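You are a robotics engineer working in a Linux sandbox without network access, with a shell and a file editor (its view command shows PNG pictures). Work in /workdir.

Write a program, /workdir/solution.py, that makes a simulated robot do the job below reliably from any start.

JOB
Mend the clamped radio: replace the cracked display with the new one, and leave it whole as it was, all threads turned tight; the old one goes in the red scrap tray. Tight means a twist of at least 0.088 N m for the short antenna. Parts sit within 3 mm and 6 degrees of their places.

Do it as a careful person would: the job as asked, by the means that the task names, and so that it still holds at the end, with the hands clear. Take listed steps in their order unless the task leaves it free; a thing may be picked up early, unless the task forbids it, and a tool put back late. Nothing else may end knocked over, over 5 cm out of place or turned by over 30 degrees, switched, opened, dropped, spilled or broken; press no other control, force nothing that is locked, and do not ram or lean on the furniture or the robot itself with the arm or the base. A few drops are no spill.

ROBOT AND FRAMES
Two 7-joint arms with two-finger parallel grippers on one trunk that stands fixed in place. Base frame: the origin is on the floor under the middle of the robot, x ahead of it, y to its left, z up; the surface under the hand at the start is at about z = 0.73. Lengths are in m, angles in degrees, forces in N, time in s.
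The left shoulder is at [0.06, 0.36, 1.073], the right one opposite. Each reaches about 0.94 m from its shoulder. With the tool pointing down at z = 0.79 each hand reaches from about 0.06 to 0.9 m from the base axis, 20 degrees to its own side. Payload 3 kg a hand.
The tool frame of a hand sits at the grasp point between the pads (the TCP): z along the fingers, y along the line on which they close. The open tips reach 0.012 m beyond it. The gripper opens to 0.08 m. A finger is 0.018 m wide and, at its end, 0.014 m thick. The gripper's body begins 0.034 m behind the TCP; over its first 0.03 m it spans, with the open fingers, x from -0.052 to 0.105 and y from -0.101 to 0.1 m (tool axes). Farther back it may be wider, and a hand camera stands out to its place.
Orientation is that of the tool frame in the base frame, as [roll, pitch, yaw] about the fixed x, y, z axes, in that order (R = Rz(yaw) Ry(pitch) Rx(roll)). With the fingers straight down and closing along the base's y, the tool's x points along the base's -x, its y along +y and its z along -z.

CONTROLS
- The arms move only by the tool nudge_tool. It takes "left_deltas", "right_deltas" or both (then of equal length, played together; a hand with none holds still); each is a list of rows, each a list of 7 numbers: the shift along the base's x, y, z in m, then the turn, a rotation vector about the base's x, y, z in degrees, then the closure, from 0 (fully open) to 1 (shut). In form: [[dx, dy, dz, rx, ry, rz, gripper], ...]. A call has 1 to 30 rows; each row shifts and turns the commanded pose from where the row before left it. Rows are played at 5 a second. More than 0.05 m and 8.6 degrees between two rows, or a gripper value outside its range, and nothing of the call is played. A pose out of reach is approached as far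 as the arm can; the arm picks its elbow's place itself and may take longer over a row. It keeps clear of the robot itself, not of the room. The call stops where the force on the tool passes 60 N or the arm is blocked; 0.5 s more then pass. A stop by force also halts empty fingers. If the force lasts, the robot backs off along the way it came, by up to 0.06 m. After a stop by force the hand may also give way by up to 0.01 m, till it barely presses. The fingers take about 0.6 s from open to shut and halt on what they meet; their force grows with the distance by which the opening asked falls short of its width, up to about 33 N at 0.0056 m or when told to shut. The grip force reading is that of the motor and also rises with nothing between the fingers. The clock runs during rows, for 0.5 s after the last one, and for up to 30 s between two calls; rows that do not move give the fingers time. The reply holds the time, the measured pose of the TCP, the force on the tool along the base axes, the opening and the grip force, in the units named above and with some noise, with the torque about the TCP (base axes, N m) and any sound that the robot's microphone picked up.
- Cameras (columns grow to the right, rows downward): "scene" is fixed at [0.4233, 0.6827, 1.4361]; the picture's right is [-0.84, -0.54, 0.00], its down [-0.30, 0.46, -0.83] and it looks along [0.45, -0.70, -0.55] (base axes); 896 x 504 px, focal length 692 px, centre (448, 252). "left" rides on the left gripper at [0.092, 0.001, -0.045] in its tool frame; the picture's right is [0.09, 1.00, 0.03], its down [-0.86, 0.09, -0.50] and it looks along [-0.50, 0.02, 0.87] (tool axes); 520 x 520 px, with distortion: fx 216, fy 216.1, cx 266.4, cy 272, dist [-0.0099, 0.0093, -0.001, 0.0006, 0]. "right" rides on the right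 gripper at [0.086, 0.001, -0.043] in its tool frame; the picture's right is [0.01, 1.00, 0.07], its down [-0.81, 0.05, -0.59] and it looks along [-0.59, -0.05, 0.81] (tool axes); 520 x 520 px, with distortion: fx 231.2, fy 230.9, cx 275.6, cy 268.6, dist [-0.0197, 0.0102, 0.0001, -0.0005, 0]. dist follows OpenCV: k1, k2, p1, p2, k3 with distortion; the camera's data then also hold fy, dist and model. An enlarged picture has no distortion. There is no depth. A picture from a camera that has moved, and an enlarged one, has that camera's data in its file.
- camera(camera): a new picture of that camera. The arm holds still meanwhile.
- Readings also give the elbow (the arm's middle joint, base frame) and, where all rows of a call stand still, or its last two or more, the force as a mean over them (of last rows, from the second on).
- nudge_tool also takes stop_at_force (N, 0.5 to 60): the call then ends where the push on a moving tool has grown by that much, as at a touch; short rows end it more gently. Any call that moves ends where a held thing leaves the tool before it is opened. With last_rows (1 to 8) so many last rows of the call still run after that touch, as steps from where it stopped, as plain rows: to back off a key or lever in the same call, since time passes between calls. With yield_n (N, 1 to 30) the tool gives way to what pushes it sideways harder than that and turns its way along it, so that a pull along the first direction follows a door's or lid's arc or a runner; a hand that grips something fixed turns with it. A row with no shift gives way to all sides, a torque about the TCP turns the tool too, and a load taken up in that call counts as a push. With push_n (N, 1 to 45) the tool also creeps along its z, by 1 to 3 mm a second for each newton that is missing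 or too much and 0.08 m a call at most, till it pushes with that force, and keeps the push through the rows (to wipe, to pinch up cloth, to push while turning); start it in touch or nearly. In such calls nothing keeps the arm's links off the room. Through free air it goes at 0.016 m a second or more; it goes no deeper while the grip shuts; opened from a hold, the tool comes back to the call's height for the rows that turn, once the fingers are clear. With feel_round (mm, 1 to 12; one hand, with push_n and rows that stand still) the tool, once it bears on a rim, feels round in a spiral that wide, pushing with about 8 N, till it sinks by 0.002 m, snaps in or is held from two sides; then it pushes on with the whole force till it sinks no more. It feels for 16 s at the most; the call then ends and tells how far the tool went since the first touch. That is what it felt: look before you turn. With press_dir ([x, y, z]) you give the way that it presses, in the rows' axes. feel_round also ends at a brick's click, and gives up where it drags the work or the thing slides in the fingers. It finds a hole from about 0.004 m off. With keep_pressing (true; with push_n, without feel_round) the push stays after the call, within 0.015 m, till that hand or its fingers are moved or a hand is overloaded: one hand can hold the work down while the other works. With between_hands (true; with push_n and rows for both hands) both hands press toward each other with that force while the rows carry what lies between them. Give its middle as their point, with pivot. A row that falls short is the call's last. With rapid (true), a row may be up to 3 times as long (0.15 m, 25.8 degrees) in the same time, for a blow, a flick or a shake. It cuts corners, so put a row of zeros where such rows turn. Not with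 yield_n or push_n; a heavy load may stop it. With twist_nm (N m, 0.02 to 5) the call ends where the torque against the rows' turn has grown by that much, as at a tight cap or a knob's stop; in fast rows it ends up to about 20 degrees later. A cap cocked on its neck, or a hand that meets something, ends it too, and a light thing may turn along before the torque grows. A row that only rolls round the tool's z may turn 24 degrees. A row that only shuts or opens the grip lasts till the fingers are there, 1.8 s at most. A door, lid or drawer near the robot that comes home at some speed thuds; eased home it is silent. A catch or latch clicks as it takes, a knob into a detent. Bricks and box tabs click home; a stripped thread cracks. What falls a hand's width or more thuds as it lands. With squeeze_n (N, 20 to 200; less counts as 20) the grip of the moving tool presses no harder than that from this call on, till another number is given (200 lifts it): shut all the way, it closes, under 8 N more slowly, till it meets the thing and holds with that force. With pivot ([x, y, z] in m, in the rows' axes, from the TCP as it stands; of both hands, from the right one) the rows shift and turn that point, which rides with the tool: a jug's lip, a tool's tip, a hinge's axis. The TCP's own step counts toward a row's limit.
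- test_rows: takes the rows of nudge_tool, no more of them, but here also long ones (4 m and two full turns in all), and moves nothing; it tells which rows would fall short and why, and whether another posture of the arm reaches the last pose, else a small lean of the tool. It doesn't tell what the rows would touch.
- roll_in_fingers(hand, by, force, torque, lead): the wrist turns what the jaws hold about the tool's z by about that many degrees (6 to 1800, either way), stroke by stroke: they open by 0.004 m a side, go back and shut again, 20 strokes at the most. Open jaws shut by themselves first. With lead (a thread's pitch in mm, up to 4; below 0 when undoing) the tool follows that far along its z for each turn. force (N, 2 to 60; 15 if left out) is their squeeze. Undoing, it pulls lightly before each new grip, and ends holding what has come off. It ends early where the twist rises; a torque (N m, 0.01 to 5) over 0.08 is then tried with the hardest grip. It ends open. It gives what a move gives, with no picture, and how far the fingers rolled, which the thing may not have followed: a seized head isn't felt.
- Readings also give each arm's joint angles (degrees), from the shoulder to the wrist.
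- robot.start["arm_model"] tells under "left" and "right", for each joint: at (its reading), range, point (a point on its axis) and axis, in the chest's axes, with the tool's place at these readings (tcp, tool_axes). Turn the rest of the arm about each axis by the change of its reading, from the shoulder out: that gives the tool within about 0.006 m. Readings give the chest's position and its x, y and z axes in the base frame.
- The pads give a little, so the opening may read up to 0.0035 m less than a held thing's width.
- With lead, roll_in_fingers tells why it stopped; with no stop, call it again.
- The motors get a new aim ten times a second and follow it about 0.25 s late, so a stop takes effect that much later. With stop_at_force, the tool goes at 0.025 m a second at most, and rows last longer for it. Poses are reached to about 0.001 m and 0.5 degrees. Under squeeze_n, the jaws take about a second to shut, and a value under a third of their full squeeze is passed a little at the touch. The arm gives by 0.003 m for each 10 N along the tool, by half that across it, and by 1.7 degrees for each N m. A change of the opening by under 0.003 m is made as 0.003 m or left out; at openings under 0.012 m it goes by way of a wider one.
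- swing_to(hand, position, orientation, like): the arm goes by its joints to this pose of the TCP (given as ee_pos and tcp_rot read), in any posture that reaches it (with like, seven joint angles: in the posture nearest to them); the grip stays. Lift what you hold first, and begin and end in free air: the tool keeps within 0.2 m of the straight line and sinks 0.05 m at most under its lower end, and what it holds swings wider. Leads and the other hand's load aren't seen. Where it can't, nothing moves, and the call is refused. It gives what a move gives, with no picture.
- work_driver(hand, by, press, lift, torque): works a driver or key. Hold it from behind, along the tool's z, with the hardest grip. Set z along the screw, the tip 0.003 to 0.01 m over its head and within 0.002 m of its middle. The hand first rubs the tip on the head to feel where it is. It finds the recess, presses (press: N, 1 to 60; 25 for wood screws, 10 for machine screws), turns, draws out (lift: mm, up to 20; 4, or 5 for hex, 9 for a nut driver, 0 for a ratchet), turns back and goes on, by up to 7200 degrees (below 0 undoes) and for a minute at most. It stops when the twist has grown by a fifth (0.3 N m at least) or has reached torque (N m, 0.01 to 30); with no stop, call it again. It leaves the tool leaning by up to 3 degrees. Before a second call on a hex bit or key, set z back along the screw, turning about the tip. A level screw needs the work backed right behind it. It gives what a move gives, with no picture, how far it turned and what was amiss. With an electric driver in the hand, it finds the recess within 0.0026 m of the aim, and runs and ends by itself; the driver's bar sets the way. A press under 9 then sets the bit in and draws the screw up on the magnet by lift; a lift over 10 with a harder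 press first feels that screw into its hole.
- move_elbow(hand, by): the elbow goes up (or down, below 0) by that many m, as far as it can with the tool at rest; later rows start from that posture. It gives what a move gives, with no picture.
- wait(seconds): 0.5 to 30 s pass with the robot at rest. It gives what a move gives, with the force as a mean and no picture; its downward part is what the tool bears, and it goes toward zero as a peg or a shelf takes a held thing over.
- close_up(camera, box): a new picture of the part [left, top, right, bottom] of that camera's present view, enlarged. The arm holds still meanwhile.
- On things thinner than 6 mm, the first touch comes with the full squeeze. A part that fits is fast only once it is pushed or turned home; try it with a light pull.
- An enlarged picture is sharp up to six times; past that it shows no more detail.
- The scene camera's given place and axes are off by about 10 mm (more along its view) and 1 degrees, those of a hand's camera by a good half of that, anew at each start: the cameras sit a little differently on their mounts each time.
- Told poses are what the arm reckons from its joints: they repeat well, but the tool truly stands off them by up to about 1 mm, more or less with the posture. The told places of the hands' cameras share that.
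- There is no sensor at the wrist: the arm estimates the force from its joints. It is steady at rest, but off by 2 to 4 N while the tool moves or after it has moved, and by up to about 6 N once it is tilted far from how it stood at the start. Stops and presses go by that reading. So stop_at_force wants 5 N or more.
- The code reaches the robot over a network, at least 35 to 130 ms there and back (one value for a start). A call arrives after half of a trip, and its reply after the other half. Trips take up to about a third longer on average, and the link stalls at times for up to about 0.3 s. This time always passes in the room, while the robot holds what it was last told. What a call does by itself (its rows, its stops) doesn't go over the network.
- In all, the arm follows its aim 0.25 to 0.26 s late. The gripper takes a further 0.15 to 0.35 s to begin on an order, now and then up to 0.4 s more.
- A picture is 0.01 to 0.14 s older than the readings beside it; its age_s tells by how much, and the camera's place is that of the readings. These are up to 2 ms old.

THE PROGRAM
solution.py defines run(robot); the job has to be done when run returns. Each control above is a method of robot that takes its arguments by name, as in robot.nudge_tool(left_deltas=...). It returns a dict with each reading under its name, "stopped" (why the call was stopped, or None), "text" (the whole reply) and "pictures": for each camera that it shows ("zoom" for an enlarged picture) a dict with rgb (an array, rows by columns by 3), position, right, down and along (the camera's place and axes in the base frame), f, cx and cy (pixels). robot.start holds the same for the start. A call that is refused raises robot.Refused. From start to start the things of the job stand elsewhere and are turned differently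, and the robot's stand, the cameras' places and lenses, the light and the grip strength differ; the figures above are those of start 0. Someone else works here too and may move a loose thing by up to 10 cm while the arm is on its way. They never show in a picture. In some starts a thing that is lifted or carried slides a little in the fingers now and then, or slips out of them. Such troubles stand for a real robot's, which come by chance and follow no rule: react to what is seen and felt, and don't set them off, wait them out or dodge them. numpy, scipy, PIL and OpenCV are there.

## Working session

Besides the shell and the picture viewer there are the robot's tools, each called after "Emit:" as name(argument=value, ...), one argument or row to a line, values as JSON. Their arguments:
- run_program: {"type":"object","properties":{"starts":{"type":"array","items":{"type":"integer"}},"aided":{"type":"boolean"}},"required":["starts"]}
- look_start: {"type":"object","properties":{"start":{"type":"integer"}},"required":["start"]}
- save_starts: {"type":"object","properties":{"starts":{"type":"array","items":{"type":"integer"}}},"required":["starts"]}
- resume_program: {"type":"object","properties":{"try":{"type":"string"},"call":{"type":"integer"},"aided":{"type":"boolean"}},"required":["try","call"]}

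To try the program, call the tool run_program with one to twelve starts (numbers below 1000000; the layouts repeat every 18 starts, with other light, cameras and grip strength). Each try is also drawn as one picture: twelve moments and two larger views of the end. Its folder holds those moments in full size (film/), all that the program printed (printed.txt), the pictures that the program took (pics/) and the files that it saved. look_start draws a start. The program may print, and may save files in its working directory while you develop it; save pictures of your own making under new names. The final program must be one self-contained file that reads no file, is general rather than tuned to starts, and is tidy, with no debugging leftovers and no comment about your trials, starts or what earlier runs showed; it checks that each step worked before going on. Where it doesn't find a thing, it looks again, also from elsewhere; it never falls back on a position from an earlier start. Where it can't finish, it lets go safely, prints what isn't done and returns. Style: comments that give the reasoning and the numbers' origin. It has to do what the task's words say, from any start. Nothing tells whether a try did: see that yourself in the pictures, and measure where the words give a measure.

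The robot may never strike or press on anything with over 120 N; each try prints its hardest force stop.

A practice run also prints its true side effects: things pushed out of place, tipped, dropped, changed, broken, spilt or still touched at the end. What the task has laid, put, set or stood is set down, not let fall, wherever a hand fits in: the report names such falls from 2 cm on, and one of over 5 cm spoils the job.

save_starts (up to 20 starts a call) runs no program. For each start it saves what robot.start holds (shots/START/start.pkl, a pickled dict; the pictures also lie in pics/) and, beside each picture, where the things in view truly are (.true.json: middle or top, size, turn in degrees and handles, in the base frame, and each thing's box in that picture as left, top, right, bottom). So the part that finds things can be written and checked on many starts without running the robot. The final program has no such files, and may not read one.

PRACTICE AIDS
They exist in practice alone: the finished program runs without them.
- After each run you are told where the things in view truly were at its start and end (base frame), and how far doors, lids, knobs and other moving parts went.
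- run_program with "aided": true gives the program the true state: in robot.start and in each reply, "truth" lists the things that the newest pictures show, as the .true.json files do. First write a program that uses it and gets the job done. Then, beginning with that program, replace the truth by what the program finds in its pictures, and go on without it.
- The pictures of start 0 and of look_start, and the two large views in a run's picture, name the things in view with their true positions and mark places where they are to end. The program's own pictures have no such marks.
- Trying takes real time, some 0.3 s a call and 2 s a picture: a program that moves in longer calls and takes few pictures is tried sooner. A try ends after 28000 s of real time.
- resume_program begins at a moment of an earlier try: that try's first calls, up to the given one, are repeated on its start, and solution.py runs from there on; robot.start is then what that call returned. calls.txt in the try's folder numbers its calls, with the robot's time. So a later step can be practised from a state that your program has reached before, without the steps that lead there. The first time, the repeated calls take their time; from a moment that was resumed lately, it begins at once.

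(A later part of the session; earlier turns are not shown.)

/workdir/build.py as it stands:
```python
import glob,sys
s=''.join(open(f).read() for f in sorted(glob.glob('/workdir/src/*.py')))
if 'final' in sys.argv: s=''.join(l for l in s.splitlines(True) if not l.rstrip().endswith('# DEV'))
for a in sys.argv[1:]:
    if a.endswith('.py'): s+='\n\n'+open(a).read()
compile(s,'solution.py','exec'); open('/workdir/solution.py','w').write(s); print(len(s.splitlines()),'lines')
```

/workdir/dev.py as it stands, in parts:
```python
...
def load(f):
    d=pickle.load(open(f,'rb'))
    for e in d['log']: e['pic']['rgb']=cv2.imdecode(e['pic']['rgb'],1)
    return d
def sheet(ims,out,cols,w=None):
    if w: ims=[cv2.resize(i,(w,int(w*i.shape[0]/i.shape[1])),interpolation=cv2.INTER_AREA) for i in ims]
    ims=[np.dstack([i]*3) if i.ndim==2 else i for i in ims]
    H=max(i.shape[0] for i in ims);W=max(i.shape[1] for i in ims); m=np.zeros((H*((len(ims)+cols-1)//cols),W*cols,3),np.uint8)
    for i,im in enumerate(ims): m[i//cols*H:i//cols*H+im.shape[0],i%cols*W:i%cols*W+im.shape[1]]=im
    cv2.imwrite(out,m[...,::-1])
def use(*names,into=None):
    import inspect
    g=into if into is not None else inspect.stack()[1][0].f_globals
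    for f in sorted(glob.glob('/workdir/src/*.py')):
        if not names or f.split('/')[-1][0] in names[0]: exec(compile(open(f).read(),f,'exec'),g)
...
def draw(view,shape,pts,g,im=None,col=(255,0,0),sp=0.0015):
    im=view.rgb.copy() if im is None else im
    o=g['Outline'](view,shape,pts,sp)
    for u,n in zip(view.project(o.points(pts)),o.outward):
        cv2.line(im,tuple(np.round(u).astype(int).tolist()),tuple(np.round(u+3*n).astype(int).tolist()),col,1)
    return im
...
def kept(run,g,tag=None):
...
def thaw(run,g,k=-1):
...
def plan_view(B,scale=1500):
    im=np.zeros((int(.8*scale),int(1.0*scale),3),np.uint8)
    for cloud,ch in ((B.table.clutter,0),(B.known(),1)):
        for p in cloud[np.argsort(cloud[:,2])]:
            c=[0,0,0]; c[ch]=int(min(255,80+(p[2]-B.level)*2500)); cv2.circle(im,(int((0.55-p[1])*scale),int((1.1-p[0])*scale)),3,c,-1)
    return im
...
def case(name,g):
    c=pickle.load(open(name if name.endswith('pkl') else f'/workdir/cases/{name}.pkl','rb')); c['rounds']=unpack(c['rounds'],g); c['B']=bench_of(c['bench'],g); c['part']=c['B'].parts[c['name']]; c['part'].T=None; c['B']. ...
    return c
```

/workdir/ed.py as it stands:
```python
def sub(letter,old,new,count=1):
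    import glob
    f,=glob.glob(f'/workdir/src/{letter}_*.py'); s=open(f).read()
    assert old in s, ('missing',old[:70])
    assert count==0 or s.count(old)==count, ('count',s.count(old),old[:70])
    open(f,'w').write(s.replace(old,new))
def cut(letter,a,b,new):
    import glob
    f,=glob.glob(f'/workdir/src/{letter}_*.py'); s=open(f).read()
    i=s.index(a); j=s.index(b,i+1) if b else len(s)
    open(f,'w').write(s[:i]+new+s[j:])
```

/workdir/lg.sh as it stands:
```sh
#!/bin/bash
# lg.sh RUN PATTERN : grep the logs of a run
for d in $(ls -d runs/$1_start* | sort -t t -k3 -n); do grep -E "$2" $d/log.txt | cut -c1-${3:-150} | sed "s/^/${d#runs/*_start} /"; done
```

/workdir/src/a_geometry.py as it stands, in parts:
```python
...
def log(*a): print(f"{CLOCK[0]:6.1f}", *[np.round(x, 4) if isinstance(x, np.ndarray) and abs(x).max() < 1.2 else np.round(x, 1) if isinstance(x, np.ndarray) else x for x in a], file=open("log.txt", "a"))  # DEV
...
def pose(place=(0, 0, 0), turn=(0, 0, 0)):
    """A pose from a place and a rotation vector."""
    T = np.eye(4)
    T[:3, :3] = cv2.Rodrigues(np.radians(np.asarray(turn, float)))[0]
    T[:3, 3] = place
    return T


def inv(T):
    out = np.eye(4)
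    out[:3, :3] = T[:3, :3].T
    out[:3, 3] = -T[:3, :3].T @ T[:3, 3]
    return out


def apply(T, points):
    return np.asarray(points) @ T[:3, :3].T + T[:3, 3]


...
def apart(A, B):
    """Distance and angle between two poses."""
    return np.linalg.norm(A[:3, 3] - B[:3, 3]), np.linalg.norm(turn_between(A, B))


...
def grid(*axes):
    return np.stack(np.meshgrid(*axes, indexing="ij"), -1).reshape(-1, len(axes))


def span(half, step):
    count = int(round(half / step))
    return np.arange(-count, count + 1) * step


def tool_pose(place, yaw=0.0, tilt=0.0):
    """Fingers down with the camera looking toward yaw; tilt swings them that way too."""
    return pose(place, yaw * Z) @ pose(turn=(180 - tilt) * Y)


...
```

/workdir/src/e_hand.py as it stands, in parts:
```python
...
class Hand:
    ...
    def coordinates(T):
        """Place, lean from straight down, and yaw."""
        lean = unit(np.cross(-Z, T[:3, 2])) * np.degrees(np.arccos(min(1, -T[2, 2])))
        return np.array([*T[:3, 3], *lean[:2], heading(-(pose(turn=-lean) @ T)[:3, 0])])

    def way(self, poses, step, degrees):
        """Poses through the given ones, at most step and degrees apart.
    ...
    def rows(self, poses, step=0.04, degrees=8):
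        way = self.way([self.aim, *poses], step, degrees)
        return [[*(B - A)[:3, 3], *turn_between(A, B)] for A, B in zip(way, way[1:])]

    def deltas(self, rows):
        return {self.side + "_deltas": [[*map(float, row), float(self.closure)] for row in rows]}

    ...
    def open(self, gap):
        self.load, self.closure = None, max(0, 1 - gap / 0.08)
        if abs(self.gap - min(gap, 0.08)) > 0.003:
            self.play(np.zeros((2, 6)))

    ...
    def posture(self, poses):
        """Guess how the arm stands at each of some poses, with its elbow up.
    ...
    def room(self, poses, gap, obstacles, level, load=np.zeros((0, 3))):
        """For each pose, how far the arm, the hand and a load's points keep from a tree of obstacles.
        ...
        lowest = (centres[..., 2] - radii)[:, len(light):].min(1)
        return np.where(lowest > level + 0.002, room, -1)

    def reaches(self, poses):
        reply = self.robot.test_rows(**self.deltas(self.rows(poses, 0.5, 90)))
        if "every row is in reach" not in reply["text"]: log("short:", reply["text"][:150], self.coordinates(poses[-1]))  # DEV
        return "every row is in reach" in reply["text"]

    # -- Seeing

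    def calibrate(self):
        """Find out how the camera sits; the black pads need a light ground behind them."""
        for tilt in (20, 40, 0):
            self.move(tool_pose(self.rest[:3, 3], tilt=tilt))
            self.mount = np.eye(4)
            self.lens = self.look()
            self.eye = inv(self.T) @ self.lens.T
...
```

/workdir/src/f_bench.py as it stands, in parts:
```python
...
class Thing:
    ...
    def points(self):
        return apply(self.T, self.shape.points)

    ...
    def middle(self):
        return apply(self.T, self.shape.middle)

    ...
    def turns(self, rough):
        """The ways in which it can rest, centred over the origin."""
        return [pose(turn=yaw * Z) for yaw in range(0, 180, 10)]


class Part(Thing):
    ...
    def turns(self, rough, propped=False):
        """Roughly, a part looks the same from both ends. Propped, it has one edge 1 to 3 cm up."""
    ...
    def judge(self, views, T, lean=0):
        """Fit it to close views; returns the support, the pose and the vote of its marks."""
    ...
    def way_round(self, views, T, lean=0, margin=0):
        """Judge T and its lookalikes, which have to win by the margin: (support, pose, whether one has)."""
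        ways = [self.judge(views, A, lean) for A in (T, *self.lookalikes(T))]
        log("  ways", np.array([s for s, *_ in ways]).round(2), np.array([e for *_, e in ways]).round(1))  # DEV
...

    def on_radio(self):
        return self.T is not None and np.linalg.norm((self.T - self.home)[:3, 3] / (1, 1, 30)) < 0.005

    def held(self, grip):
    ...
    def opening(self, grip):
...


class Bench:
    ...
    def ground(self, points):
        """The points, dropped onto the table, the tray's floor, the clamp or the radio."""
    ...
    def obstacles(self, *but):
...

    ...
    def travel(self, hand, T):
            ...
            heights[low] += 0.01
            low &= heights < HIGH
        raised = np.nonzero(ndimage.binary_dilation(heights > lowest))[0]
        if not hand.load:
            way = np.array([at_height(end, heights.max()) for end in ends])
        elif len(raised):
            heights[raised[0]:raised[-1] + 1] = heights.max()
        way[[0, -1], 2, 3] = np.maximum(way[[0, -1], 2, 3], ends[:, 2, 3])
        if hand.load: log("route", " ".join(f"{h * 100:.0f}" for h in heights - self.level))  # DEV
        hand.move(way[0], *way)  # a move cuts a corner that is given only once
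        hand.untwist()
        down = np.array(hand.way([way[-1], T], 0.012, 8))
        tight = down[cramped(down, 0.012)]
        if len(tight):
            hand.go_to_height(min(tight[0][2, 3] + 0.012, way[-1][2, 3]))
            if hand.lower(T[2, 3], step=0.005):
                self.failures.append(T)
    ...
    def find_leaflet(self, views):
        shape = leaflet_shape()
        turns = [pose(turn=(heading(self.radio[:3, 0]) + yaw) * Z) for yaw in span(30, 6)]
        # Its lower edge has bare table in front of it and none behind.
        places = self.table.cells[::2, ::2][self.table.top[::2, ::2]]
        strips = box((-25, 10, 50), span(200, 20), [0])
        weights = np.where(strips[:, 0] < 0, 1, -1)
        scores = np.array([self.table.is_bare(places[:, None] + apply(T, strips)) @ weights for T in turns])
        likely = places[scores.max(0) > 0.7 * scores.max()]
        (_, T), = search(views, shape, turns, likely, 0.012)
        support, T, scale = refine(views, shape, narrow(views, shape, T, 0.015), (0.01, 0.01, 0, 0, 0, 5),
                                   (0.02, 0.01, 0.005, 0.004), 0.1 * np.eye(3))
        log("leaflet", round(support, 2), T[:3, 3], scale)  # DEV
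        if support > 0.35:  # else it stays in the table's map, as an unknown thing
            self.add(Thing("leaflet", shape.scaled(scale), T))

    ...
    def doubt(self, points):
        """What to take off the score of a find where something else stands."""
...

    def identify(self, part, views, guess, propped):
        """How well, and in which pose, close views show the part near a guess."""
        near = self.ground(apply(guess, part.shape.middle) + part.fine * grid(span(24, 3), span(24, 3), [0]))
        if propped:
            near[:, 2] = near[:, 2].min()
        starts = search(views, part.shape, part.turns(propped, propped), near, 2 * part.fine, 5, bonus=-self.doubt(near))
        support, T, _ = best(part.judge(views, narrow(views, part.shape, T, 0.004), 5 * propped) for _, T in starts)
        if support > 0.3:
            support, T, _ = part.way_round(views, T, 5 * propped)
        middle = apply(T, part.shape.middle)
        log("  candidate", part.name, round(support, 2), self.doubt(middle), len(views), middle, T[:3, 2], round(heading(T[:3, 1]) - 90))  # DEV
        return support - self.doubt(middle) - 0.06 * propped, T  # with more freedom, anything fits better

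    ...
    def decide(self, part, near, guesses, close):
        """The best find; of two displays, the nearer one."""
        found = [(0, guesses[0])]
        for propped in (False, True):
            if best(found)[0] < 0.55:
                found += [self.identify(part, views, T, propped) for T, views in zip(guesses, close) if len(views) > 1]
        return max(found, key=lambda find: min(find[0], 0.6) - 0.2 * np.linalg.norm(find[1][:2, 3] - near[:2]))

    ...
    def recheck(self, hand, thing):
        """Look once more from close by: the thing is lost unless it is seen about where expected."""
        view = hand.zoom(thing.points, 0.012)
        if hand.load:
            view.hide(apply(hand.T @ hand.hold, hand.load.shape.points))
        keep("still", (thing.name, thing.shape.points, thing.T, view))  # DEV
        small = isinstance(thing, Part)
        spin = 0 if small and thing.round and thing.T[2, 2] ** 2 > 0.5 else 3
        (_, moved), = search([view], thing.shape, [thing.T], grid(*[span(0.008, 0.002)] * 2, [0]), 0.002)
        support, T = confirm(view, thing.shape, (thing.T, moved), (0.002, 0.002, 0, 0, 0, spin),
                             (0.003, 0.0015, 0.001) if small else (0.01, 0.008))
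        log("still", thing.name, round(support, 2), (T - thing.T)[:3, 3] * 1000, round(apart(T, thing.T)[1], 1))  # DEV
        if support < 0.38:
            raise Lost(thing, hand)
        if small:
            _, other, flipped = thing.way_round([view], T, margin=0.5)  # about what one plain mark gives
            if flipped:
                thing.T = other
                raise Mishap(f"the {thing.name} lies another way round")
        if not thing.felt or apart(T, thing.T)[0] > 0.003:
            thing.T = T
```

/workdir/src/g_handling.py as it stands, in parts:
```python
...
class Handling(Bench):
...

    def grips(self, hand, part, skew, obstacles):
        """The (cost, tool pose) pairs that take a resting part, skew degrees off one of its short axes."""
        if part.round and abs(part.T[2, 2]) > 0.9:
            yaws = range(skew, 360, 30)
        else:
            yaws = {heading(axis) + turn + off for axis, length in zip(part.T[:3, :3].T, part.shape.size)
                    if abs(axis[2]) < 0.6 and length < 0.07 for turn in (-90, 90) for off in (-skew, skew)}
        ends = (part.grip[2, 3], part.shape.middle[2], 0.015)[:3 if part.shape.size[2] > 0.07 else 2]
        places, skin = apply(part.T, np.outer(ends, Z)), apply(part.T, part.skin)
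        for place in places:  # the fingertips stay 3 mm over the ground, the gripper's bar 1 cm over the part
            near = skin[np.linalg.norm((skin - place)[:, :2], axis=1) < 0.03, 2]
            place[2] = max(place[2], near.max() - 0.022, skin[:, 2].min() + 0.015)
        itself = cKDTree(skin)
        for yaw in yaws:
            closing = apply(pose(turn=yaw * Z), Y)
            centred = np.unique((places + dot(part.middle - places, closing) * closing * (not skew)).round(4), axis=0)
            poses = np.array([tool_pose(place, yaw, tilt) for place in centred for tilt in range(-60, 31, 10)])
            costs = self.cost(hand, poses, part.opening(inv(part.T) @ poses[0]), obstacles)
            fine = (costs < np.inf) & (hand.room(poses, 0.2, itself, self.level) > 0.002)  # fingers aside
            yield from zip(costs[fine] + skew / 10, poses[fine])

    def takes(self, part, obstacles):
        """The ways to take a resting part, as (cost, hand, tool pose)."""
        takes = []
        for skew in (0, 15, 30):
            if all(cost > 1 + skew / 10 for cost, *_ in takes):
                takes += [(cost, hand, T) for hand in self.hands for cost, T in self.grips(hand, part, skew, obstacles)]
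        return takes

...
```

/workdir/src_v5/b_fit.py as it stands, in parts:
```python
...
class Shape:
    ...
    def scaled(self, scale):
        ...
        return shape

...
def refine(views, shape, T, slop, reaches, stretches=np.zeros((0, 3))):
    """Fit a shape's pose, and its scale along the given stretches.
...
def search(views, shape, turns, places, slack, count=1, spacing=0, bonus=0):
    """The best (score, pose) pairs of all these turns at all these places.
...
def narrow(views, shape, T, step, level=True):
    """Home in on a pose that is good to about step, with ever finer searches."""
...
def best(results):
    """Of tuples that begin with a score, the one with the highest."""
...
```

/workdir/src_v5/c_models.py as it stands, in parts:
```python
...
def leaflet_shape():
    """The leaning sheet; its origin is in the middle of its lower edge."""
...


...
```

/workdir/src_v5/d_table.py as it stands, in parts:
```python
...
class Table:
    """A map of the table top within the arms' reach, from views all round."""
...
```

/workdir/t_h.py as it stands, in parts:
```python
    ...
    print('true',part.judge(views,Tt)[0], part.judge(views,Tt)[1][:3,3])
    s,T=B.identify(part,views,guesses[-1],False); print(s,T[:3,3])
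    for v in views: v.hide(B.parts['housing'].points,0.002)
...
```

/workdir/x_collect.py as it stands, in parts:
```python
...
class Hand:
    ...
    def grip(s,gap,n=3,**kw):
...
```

View /tmp/v.png

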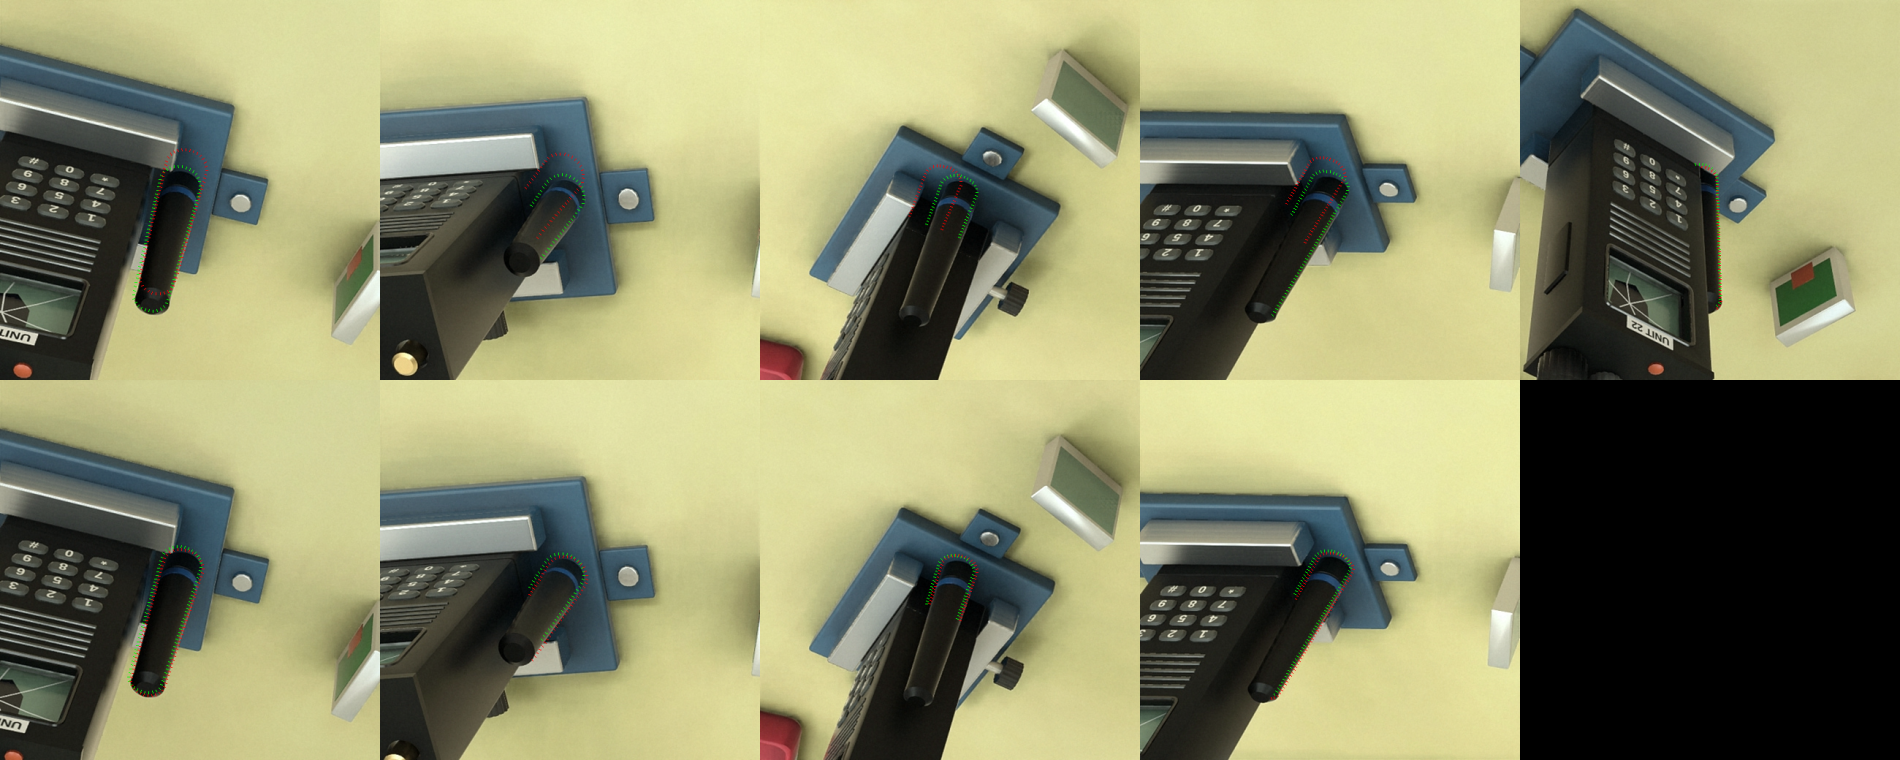

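```bash
cd /workdir && export OMP_NUM_THREADS=1 && python - <<'E'
from ed import *
cut('f','    def identify(','        middle = apply(T, part.shape.middle)\n        log("  candidate"','''    def identify(self, part, views, guess, manner):
        """How well, and in which pose, close views show the part near a guess.

        It may rest "flat" on the ground, "perched" on something low or "propped" against it.
        """
        near = self.ground(apply(guess, part.shape.middle) + part.fine * grid(span(24, 3), span(24, 3), [0]))
        odd, count, spacing = manner != "flat", 5, 0
        if manner == "perched":
            near, count, spacing = np.vstack([near + rise * Z for rise in (0, 0.01, 0.02)]), 8, 0.008
        elif manner == "propped":
            near[:, 2] = near[:, 2].min()
        starts = search(views, part.shape, part.turns(odd, manner == "propped"), near, 2 * part.fine,
                        count, spacing, -self.doubt(near))
        support, T, _ = best(part.judge(views, narrow(views, part.shape, T, 0.004), 5 * odd) for _, T in starts)
        if support > 0.3:
            support, T, _ = part.way_round(views, T, 5 * odd)
''')
sub('f','0.06 * propped, T','0.06 * odd, T')
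sub('f','''        for propped in (False, True):
            if best(found)[0] < 0.55:
                found += [self.identify(part, views, T, propped) for''','''        for manner in ("flat", "perched", "propped"):
            if best(found)[0] < 0.55:
                found += [self.identify(part, views, T, manner) for''')
sub('f','''        return self.T is not None and np.linalg.norm((self.T - self.home)[:3, 3] / (1, 1, 30)) < 0.005
''','''        """Whether it sits at its place, or is caught over it, if askew."""
        if self.T is None:
            return False
        x, y, z = (self.T - self.home)[:3, 3]
        return np.hypot(x, y) < 0.015 and z > -0.01 and self.T[2, 2] > 0.8
''')
sub('g','''            costs = self.cost(hand, poses, part.opening(inv(part.T) @ poses[0]), obstacles)
            fine = (costs < np.inf) & (hand.room(poses, 0.2, itself, self.level) > 0.002)  # fingers aside
            yield from zip(costs[fine] + skew / 10, poses[fine])
''','''            poses = poses @ pose(-short * Z)
            costs = self.cost(hand, poses, part.opening(inv(part.T) @ poses[0]), obstacles)
            fine = (costs < np.inf) & (hand.room(poses, 0.2, itself, self.level) > 0.002)  # fingers aside
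            yield from zip(costs[fine], poses[fine])
''')
sub('g','''    def grips(self, hand, part, skew, obstacles):
        """The (cost, tool pose) pairs that take a resting part, skew degrees off one of its short axes."""
''','''    def grips(self, hand, part, skew, short, obstacles):
        """The (cost, tool pose) pairs that take a resting part.

        The fingers close skew degrees off one of its short axes, and stop short of a full grip.
        """
''')
sub('g','''        for skew in (0, 15, 30):
            if all(cost > 1 + skew / 10 for cost, *_ in takes):
                takes += [(cost, hand, T) for hand in self.hands for cost, T in self.grips(hand, part, skew, obstacles)]
''','''        for short in (0, 0.007) if abs(part.T[2, 2]) > 0.9 else [0]:  # lying parts are too low for it
            for skew in (0, 15, 30):
                extra = skew / 10 + 400 * short
                if all(cost > 1 + extra for cost, *_ in takes):
                    takes += [(cost + extra, hand, T) for hand in self.hands
                              for cost, T in self.grips(hand, part, skew, short, obstacles)]
''')
E
sed -i 's/identify(part,views,guesses\[-1\],False)/identify(part,views,guesses[-1],"perched")/' t_h.py; python t_h.py
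python - <<'E'
from dev import *
use('abcdefgh'); G=globals()
c=case('033_26_0364',G); B,part=c['B'],c['part']; print(c['truth'])
for t,sv,(_,_,guesses,close,level) in c['rounds'][:2]:
    s,T=B.decide(part,c['near'],guesses,close); print(s,apply(T,part.shape.middle),[round(float(np.linalg.norm((apply(T,part.shape.middle)-c['truth'][0])[:2])),3) for T in guesses])
for run,t,name in (('21',826,'channel knob'),('26',1560,'channel knob'),('26',1900,'volume knob'),('33',2390,'antenna'),('19',520,'cracked display')):
    B=thaw('runs/033_start'+run,G,t); part=B.parts[name]
    if run=='33': part.T=pose((0.656,-0.0465,0.74))
    tk=sorted(B.takes(part,B.obstacles(part)),key=lambda t:t[0])
    print(run,name,apply(inv(B.radio),part.middle),[(round(c,1),h.side,h.coordinates(T)[3:].round()) for c,h,T in tk[:3]])
E
```

```text
[ 0.655 -0.047  0.782] [ 0.6532 -0.04    0.9877]
true 0.6155410504584241 [ 0.6569 -0.0468  0.74  ]
0.564363944602851 [ 0.6561 -0.0466  0.7419]
true 0.6789465562274126
0.5931569693148981 [ 0.6561 -0.0467  0.7416]
true 0.6044307545040487 [ 0.6562 -0.0462  0.74  ]
0.5738099986793608 [ 0.6562 -0.0464  0.7423]
true 0.7204956493634571
0.6283537940151431 [ 0.6562 -0.0465  0.7421]
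[[0.469, -0.082, 0.719], 90, 75.0, [0.714, 0.724], None]
0.24885936832401084 [ 0.4981 -0.0246  0.7009] [0.033, 0.097, 0.112, 0.088, 0.287, 0.077]
0.3597573616093596 [ 0.4676 -0.0909  0.7139] [0.091, 0.083, 0.038, 0.105, 0.112, 0.048, 0.109, 0.053, 0.077]
21 channel knob [0.026  0.0653 0.0097] [(np.float64(5.5), 'left', array([-30.,   0., -90.])), (np.float64(7.1), 'left', array([ -26.,   15., -120.])), (np.float64(7.1), 'left', array([-43.,  25.,  60.]))]
26 channel knob [0.0284 0.0491 0.0184] []
26 volume knob [0.2379 0.0819 0.0076] []
33 antenna [-0.0024  0.0419  0.0516] [(np.float64(4.4), 'left', array([-58.,  16.,  75.])), (np.float64(4.4), 'left', array([-58.,  16.,  75.])), (np.float64(5.2), 'left', array([-60.,   0.,  90.]))]
19 cracked display [-0.1882 -0.0259  0.0091] [(np.float64(4.0), 'right', array([  4.,  20., -13.])), (np.float64(4.0), 'left', array([  4.,  20., -13.])), (np.float64(4.0), 'right', array([  4.,  20., 167.]))]
```

```bash
cd /workdir && export OMP_NUM_THREADS=1 && cat > t_r.py <<'E'
from dev import *
use('abcdefgh'); G=globals()
ims=[]
for run,t,name in (('26',1560,'channel knob'),('26',1900,'volume knob')):
    B=thaw('runs/033_start'+run,G,t); part=B.parts[name]; obs=B.obstacles(part)
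    place=part.middle.copy(); place[2]=part.points[:,2].min()+0.015
    keys=grid(range(0,360,15),range(-60,31,10)); poses=np.array([tool_pose(place,y,t) for y,t in keys])@pose(-0.007*Z)
    for h in B.hands:
        room=h.room(poses,0.032,obs,B.level); ease=h.posture(poses)[0]
        for k in np.argsort(-np.where(ease>0,room,-9))[:3]:
            per={t.name:round(float(h.room(poses[k][None],0.032,cKDTree(apply(t.T,t.skin)),B.level)[0])*1000) for t in B.things if t.T is not None and t is not part and h.room(poses[k][None],0.032,cKDTree(apply(t.T,t.skin)),B.level)[0]<0.02}
            print(name,h.side,keys[k],round(room[k]*1000,1),round(ease[k],2),per,h.room(poses[k][None],0.032,cKDTree(B.table.clutter),B.level)*1000)
    ims.append(plan_view(B,900))
sheet(ims,'/tmp/v.png',2)
E
python t_r.py
```

```text
channel knob right [135 -30] -12.4 0.18 {'chassis': -5, 'antenna': -12, 'housing': -8, 'new display': 7} [inf]
channel knob right [120 -10] -14.7 0.2 {'chassis': -12, 'antenna': 2, 'housing': -15, 'new display': -3} [inf]
channel knob right [180 -60] -15.7 0.08 {'chassis': -13, 'antenna': -16, 'housing': -15, 'new display': 7} [inf]
channel knob left [225  30] 1.3 1.0 {'chassis': 3, 'antenna': 15, 'housing': 1} [inf]
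channel knob left [210  30] 0.7 1.0 {'chassis': 2, 'housing': 1} [inf]
channel knob left [  0 -20] -0.4 1.0 {'chassis': 0, 'housing': 0, 'new display': 11} [inf]
volume knob right [  0 -60] -1000.0 -12.18 {'scrap tray': -1000, 'chassis': -1000, 'antenna': -1000, 'channel knob': -1000, 'housing': -1000, 'new display': -1000} [-1000.]
volume knob right [  0 -50] -46.8 -11.14 {} [-46.8326]
volume knob right [  0 -40] -46.6 -10.05 {} [-46.5799]
volume knob left [195 -50] -2.7 0.28 {'chassis': 1, 'housing': -2} [-2.6535]
volume knob left [150 -50] -2.7 0.1 {'chassis': 10, 'housing': 8} [-2.6624]
volume knob left [210 -50] -2.7 0.61 {'chassis': 6, 'antenna': 17, 'housing': 4, 'new display': 16} [-2.6632]
```

View /tmp/v.png

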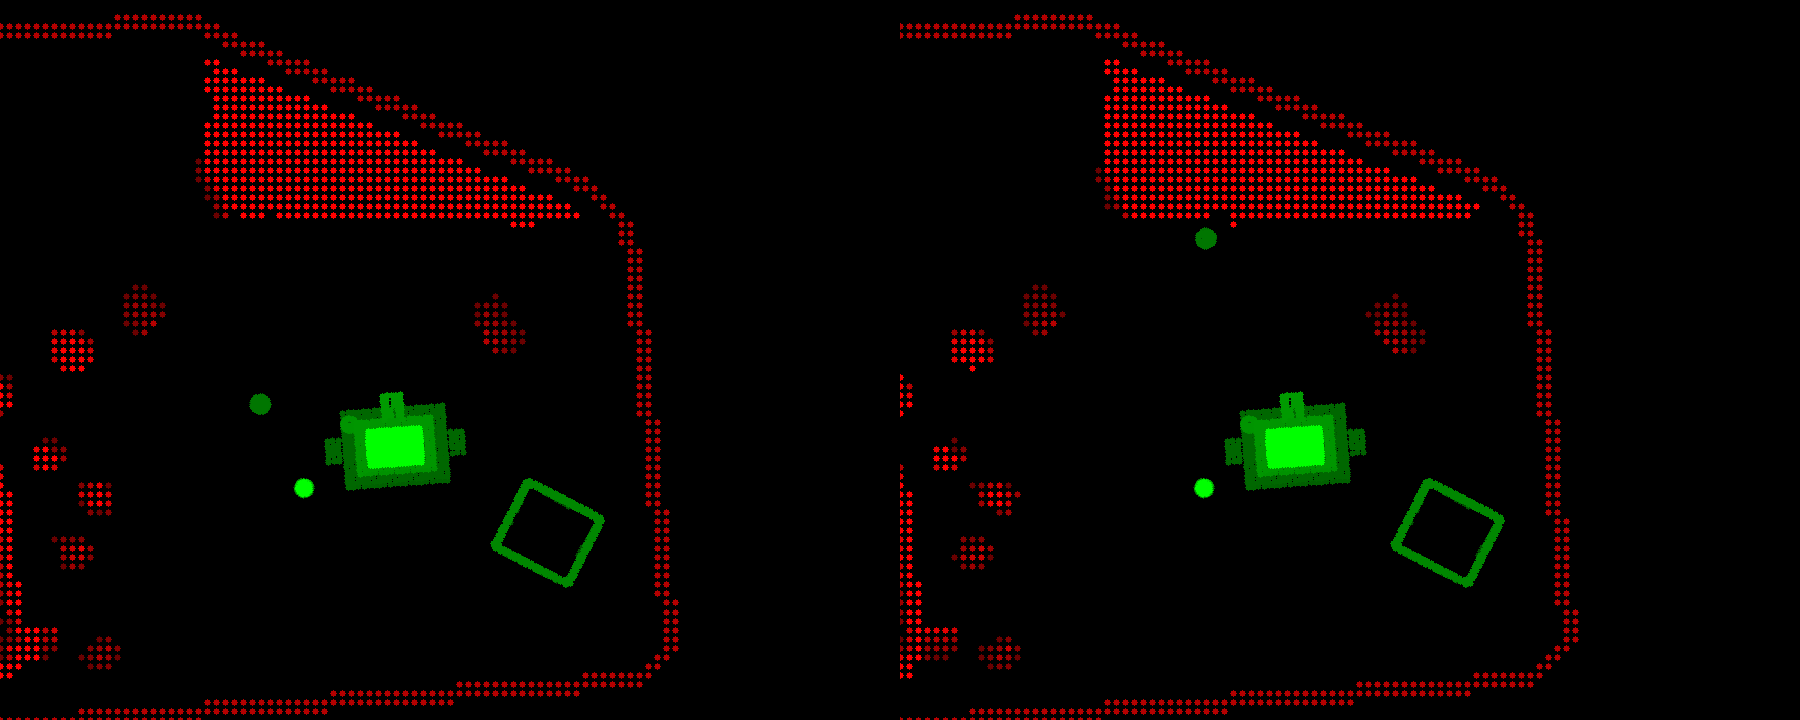

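```bash
cd /workdir && export OMP_NUM_THREADS=1; for r in 030 031 032 033; do ./lg.sh $r ' leaflet ' | awk '{printf "%s:%s ", $1,$4}'; echo; done; ./lg.sh 033 ' leaflet '; cat > t_l.py <<'E'
from dev import *
use('abcdefgh'); G=globals(); import sys
ims=[]
for run in sys.argv[1:]:
    run='runs/'+run.replace('_','_start')
    B=thaw(run,G,0); views=next(kept(run,G,'survey'))[2]; B.table=Table(views,B.radio[:3,3])
    got=[]; rf=refine
    G['refine']=lambda *a:(got.append(rf(*a)),got[-1])[1]
    B.find_leaflet(views); G['refine']=rf
    s,T,sc=best(got); sh=leaflet_shape().scaled(sc)
    ims+=[draw(v,sh,apply(T,sh.points),G,sp=0.004) for v in views]
sheet(ims,'/tmp/v.png',5,380)
E
python t_l.py 033_26 032_80
```

```text
68:0.56 69:0.72 
0:0.77 1:0.55 2:0.85 3:0.77 4:0.83 5:0.8 8:0.78 9:0.66 10:0.7 11:0.57 12:0.68 16:0.49 
72:0.68 73:0.48 74:0.66 75:0.79 76:0.5 77:0.86 78:0.63 79:0.71 80:0.78 81:0.63 82:0.55 83:0.59 
19:0.59 20:0.9 21:0.82 22:0.87 23:0.56 26:0.16 27:0.59 28:0.61 29:0.9 30:0.62 32:0.61 33:0.76 
19   43.9 leaflet 0.59 [0.9241 0.1916 0.722 ] [1.1377 1.0134 1.0081]
20   43.9 leaflet 0.9 [0.8728 0.0697 0.7184] [1.1001 1.0237 0.9528]
21   40.8 leaflet 0.82 [0.8225 0.0969 0.7272] [0.9777 0.9763 0.9603]
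22   44.1 leaflet 0.87 [0.7533 0.0949 0.7286] [0.9985 0.9758 0.9494]
23   43.6 leaflet 0.56 [0.9622 0.0171 0.7236] [0.9292 0.9878 0.9745]
26   44.3 leaflet 0.16 [0.877  0.1114 0.6939] [-0.2022  0.9907 -0.1493]
27   45.9 leaflet 0.59 [0.9281 0.0547 0.7392] [1.0036 1.0148 1.0041]
28   44.4 leaflet 0.61 [0.8178 0.1456 0.6922] [0.8864 1.0322 0.9554]
29   43.0 leaflet 0.9 [0.7893 0.0757 0.6897] [1.0508 0.981  0.9732]
30   43.4 leaflet 0.62 [0.9809 0.0653 0.688 ] [0.9453 1.0164 0.9784]
32   45.4 leaflet 0.61 [0.9054 0.2865 0.7264] [1.0251 1.0314 1.008 ]
33   43.2 leaflet 0.76 [ 0.848  -0.0637  0.7321] [0.9433 0.9526 1.0138]
leaflet 0.56 [0.8718 0.1131 0.6921] [0.9725 0.9931 0.9424]
leaflet 0.76 [0.8718 0.1124 0.6922] [0.9823 0.9935 0.9412]
```

View /tmp/v.png

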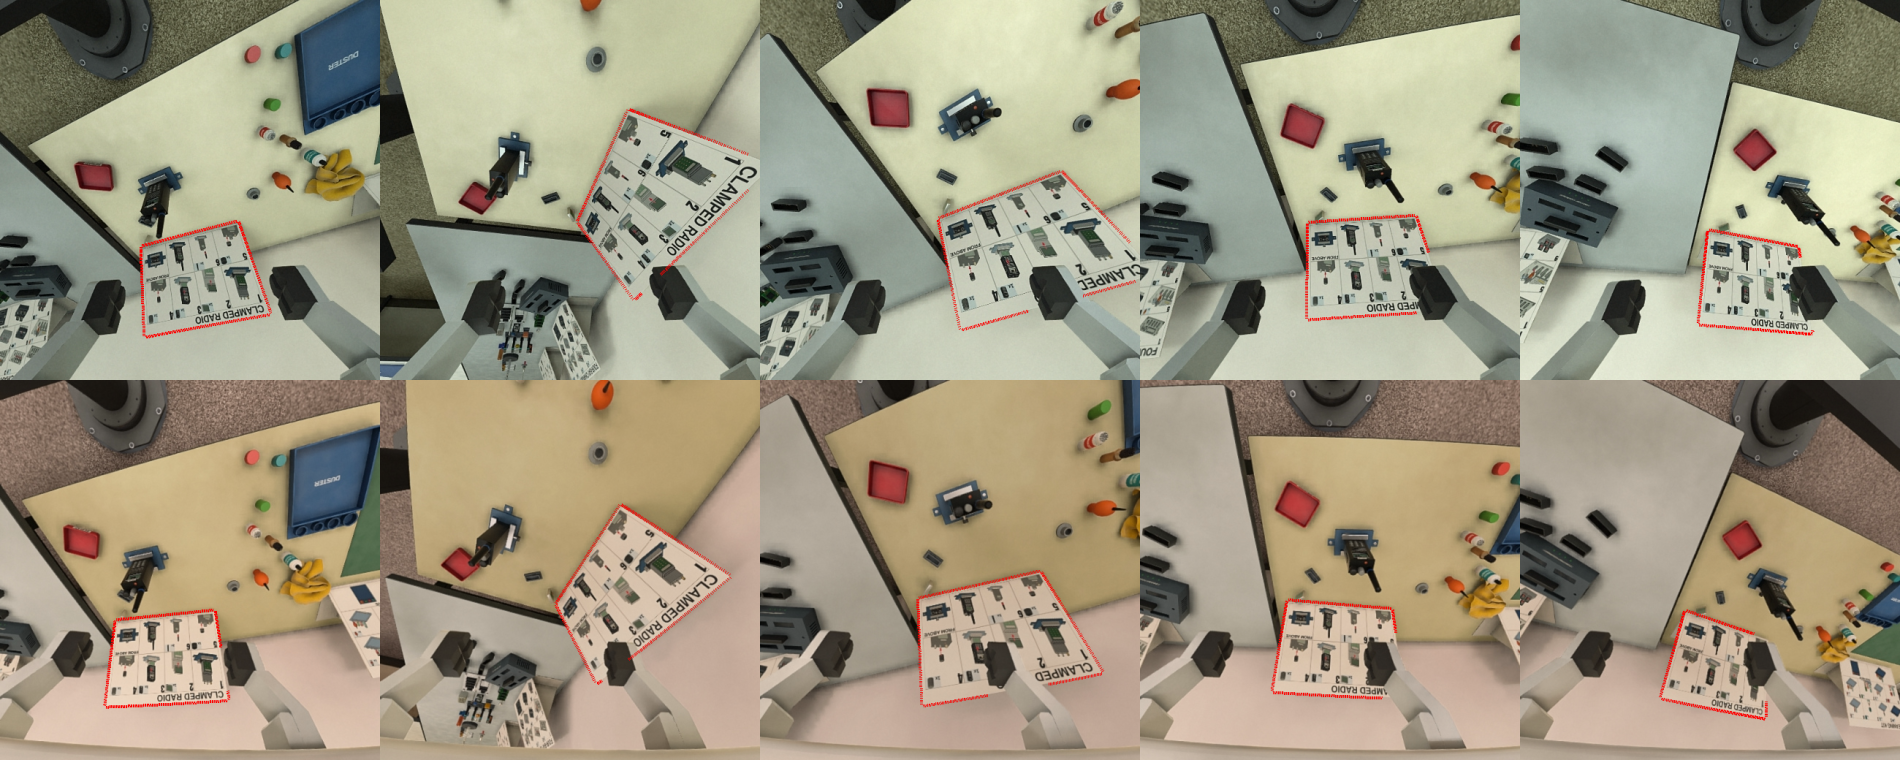

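```bash
cd /workdir && export OMP_NUM_THREADS=1 && python - <<'E'
from ed import *
sub('f','''        support, T, scale = refine(views, shape, narrow(views, shape, T, 0.015), (0.01, 0.01, 0, 0, 0, 5),
                                   (0.02, 0.01, 0.005, 0.004), 0.1 * np.eye(3))
''','''        T = narrow(views, shape, T, 0.015)
        # Its top is white on a white wall; where that does not show, it has to keep its proportions.
        support, T, scale = best(
            refine(views, shape, T, (0.01, 0.01, 0, 0, 0, 5), (0.02, 0.01, 0.005, 0.004), 0.1 * stretches)
            for stretches in (np.eye(3), np.ones((1, 3))))
''')
sub('f','''        if hand.load: log("route"''','''        if not hand.reaches(way[::len(way) // 12 + 1]):  # a joint at its end throws the tool off its way
            way[:, 2, 3] = np.maximum(way[:, 2, 3], hand.rest[2, 3])
            log("route raised")  # DEV
        if hand.load: log("route"''')
sub('f','''        if support < 0.38:
''','''        if support < (0.38 if apart(T, thing.T)[0] < 0.01 else 0.55):
''')
cut('e','    def reaches(','    # -- Seeing','''    def reaches(self, poses):
        try:
            reply = self.robot.test_rows(**self.deltas(self.rows(poses, 0.5, 90)))
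        except self.robot.Refused:  # it takes over two full turns
            return False
        if "every row is in reach" not in reply["text"]: log("short:", reply["text"][:150], self.coordinates(poses[-1]))  # DEV
        return "every row is in reach" in reply["text"]

''')
E
python t_l.py 033_26 032_73 032_76 031_16 031_1 033_23 033_19; grep -h "untwist" runs/033_*/log.txt | awk '{gsub(/[][,]/,""); a=($5<0?-$5:$5); b=($8<0?-$8:$8); n++; if(b>25) m++; if (b>45) k++} END{print n,m,k}'; grep -h "roll guess" runs/03[23]_*/log.txt | wc -l;  grep "roll guess" runs/03[23]_*/log.txt | awk '{gsub(/[][,]/," "); print}' | cut -c6-130 | sed 's/  */ /g' | head -30
```

```text
leaflet 0.56 [0.8718 0.1131 0.6921] [0.9725 0.9931 0.9424]
leaflet 0.48 [0.9326 0.1941 0.7226] [0.966  1.0174 0.9483]
leaflet 0.58 [0.7552 0.0955 0.7278] [0.9612 0.9746 0.9554]
leaflet 0.43 [0.8443 0.127  0.7067] [1.0127 0.9681 0.9996]
leaflet 0.55 [0.9368 0.1935 0.7225] [0.9753 1.0201 1.0189]
leaflet 0.55 [0.9625 0.017  0.7233] [0.9296 0.9876 0.9753]
leaflet 0.59 [0.9235 0.1914 0.7226] [1.1446 1.0129 1.0057]
177 31 4
37
032_start72/log.txt: 367.4 roll guess 16. 50 85.2 54.3 -47.4 107.3 12.8 33.9 -94.6 0.58 0.01 0.8009 
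032_start72/log.txt: 389.7 roll guess -8. -37 17.7 -42.0 -42.9 145.9 -26.2 50.4 -7.6 0.45 -0.5578 1.12 
032_start76/log.txt: 617.7 roll guess -8. -50 33.9 -55.0 -54.2 143.8 -44.4 59.8 5.4 0.45 -0.5577 1.12 
032_start78/log.txt: 412.6 roll guess -97. -69 -6.8 21.1 36.8 147.0 -38.7 20.0 -114.2 0.4043 0.0993 0.7985 
033_start19/log.txt: 927.9 roll guess -52. -24 -32.9 39.5 36.4 129.4 -11.1 13.6 -68.5 0.6 0.26 0.773 
033_start20/log.txt: 967.3 roll guess -41. 6 -30.5 47.0 32.6 123.6 -16.1 -3.8 -39.3 0.6675 0.2725 0.7687 
033_start20/log.txt: 979.1 roll guess -81. -55 -26.8 45.7 36.3 108.6 -41.7 39.8 -100.0 0.6689 0.2693 0.7824 
033_start21/log.txt: 459.3 roll guess 4. 47 30.1 -39.1 -64.6 154.3 -45.2 34.6 1.8 0.45 0.5578 1. 
033_start21/log.txt:1051.0 roll guess 19. -40 93.8 69.9 -60.1 131.9 24.9 32.4 -85.0 0.5388 0.2755 0.7771 
033_start21/log.txt:1065.7 roll guess 85. 58 43.6 29.7 -28.4 135.6 38.3 22.3 12.5 0.5402 0.2789 0.7742 
033_start21/log.txt:1121.6 roll guess 27. -11 97.8 75.2 -61.9 132.0 -10.4 44.4 -56.4 0.5283 0.3138 0.8265 
033_start22/log.txt:1322.4 roll guess 4. 31 15.7 -27.7 -48.9 156.4 -22.2 27.0 -14.2 0.45 0.5582 1. 
033_start22/log.txt:3634.0 roll guess 4. 42 25.8 -34.2 -60.2 155.2 -37.7 30.7 -3.1 0.45 0.5582 1. 
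033_start23/log.txt: 591.2 roll guess -4. -33 17.3 -28.9 -50.9 156.6 -25.4 27.1 -12.1 0.45 -0.5578 1. 
033_start23/log.txt: 906.6 roll guess -142. -116 -30.2 42.3 37.6 114.0 -41.6 38.3 -160.5 0.6486 0.2803 0.7904 
033_start26/log.txt: 226.1 roll guess 27. 57 53.6 -50.5 -44.6 141.6 -33.3 81.0 12.4 0.43 0.3808 1.12 
033_start26/log.txt:1231.9 roll guess 63. 91 -53.4 63.3 50.5 108.9 6.9 88.1 46.1 0.4851 0.2651 0.8281 
033_start28/log.txt: 621.2 roll guess 4. 34 18.4 -29.2 -52.0 156.4 -26.4 27.4 -11.3 0.45 0.558 1. 
033_start28/log.txt: 894.4 roll guess 4. 37 21.7 -31.1 -55.7 155.7 -30.5 28.9 -8.4 0.45 0.558 1. 
033_start28/log.txt: 936.1 roll guess -4. -55 37.2 -49.2 -70.9 152.5 -57.4 42.4 9.8 0.45 -0.558 1. 
033_start28/log.txt:1060.9 roll guess -111. -79 -51.5 21.7 53.1 148.3 -44.6 24.8 -123.7 0.48 0.29 0.818 
033_start28/log.txt:1112.0 roll guess 22. -128 110.5 84.7 -50.4 133.2 120.2 19.3 -172.7 0.4965 0.1639 0.7448 
033_start28/log.txt:1114.7 roll guess 22. -54 114.4 85.7 -60.0 128.8 49.2 38.3 -98.8 0.4965 0.1639 0.7448 
033_start28/log.txt:1129.7 roll guess 84. 39 89.8 44.1 -59.1 134.6 66.7 40.5 -5.7 0.4986 0.1674 0.7934 
033_start29/log.txt: 525.6 roll guess 4. 48 31.5 -40.8 -66.2 154.0 -47.5 35.6 3.2 0.45 0.558 1. 
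033_start29/log.txt: 575.8 roll guess 35. -32 -37.2 56.5 60.8 111.0 -52.6 14.8 -13.3 0.6936 -0.0789 0.9187 
033_start29/log.txt: 591.5 roll guess -4. -43 -153.2 35.7 118.6 155.1 -40.2 31.7 -1.7 0.45 -0.558 1. 
033_start30/log.txt: 485.6 roll guess -95. -58 -21.2 48.9 43.9 117.5 -57.6 38.2 -103.1 0.57 0.12 0.7553 
033_start30/log.txt: 744.0 roll guess 14. -22 97.2 75.5 -63.1 112.8 -4.9 45.2 -67.2 0.5995 0.1391 0.8246 
033_start30/log.txt: 952.1 roll guess 11. -38 78.9 73.0 -54.2 116.0 10.4 22.1 -83.2 0.6365 0.2339 0.7371 
```

```bash
cd /workdir && grep -n "route raised\|over two full turns\|keep its proportions\|perched" src/*.py | cut -c1-140; python - <<'E'
import pickle
d=pickle.load(open('shots/0/start.pkl','rb')); print(d['arm_model']['left']['range'])
E
python build.py drop.py
```

```text
src/e_hand.py:204:        except self.robot.Refused:  # it takes over two full turns
src/f_bench.py:221:            log("route raised")  # DEV
src/f_bench.py:299:        # Its top is white on a white wall; where that does not show, it has to keep its proportions.
src/f_bench.py:318:        It may rest "flat" on the ground, "perched" on something low or "propped" against it.
src/f_bench.py:322:        if manner == "perched":
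src/f_bench.py:393:        for manner in ("flat", "perched", "propped"):
[[-164.0, 164.0], [-99.0, 99.0], [-164.0, 164.0], [6.0, 174.0], [-164.0, 164.0], [-33.0, 179.0], [-209.0, 119.0]]
1995 lines
```

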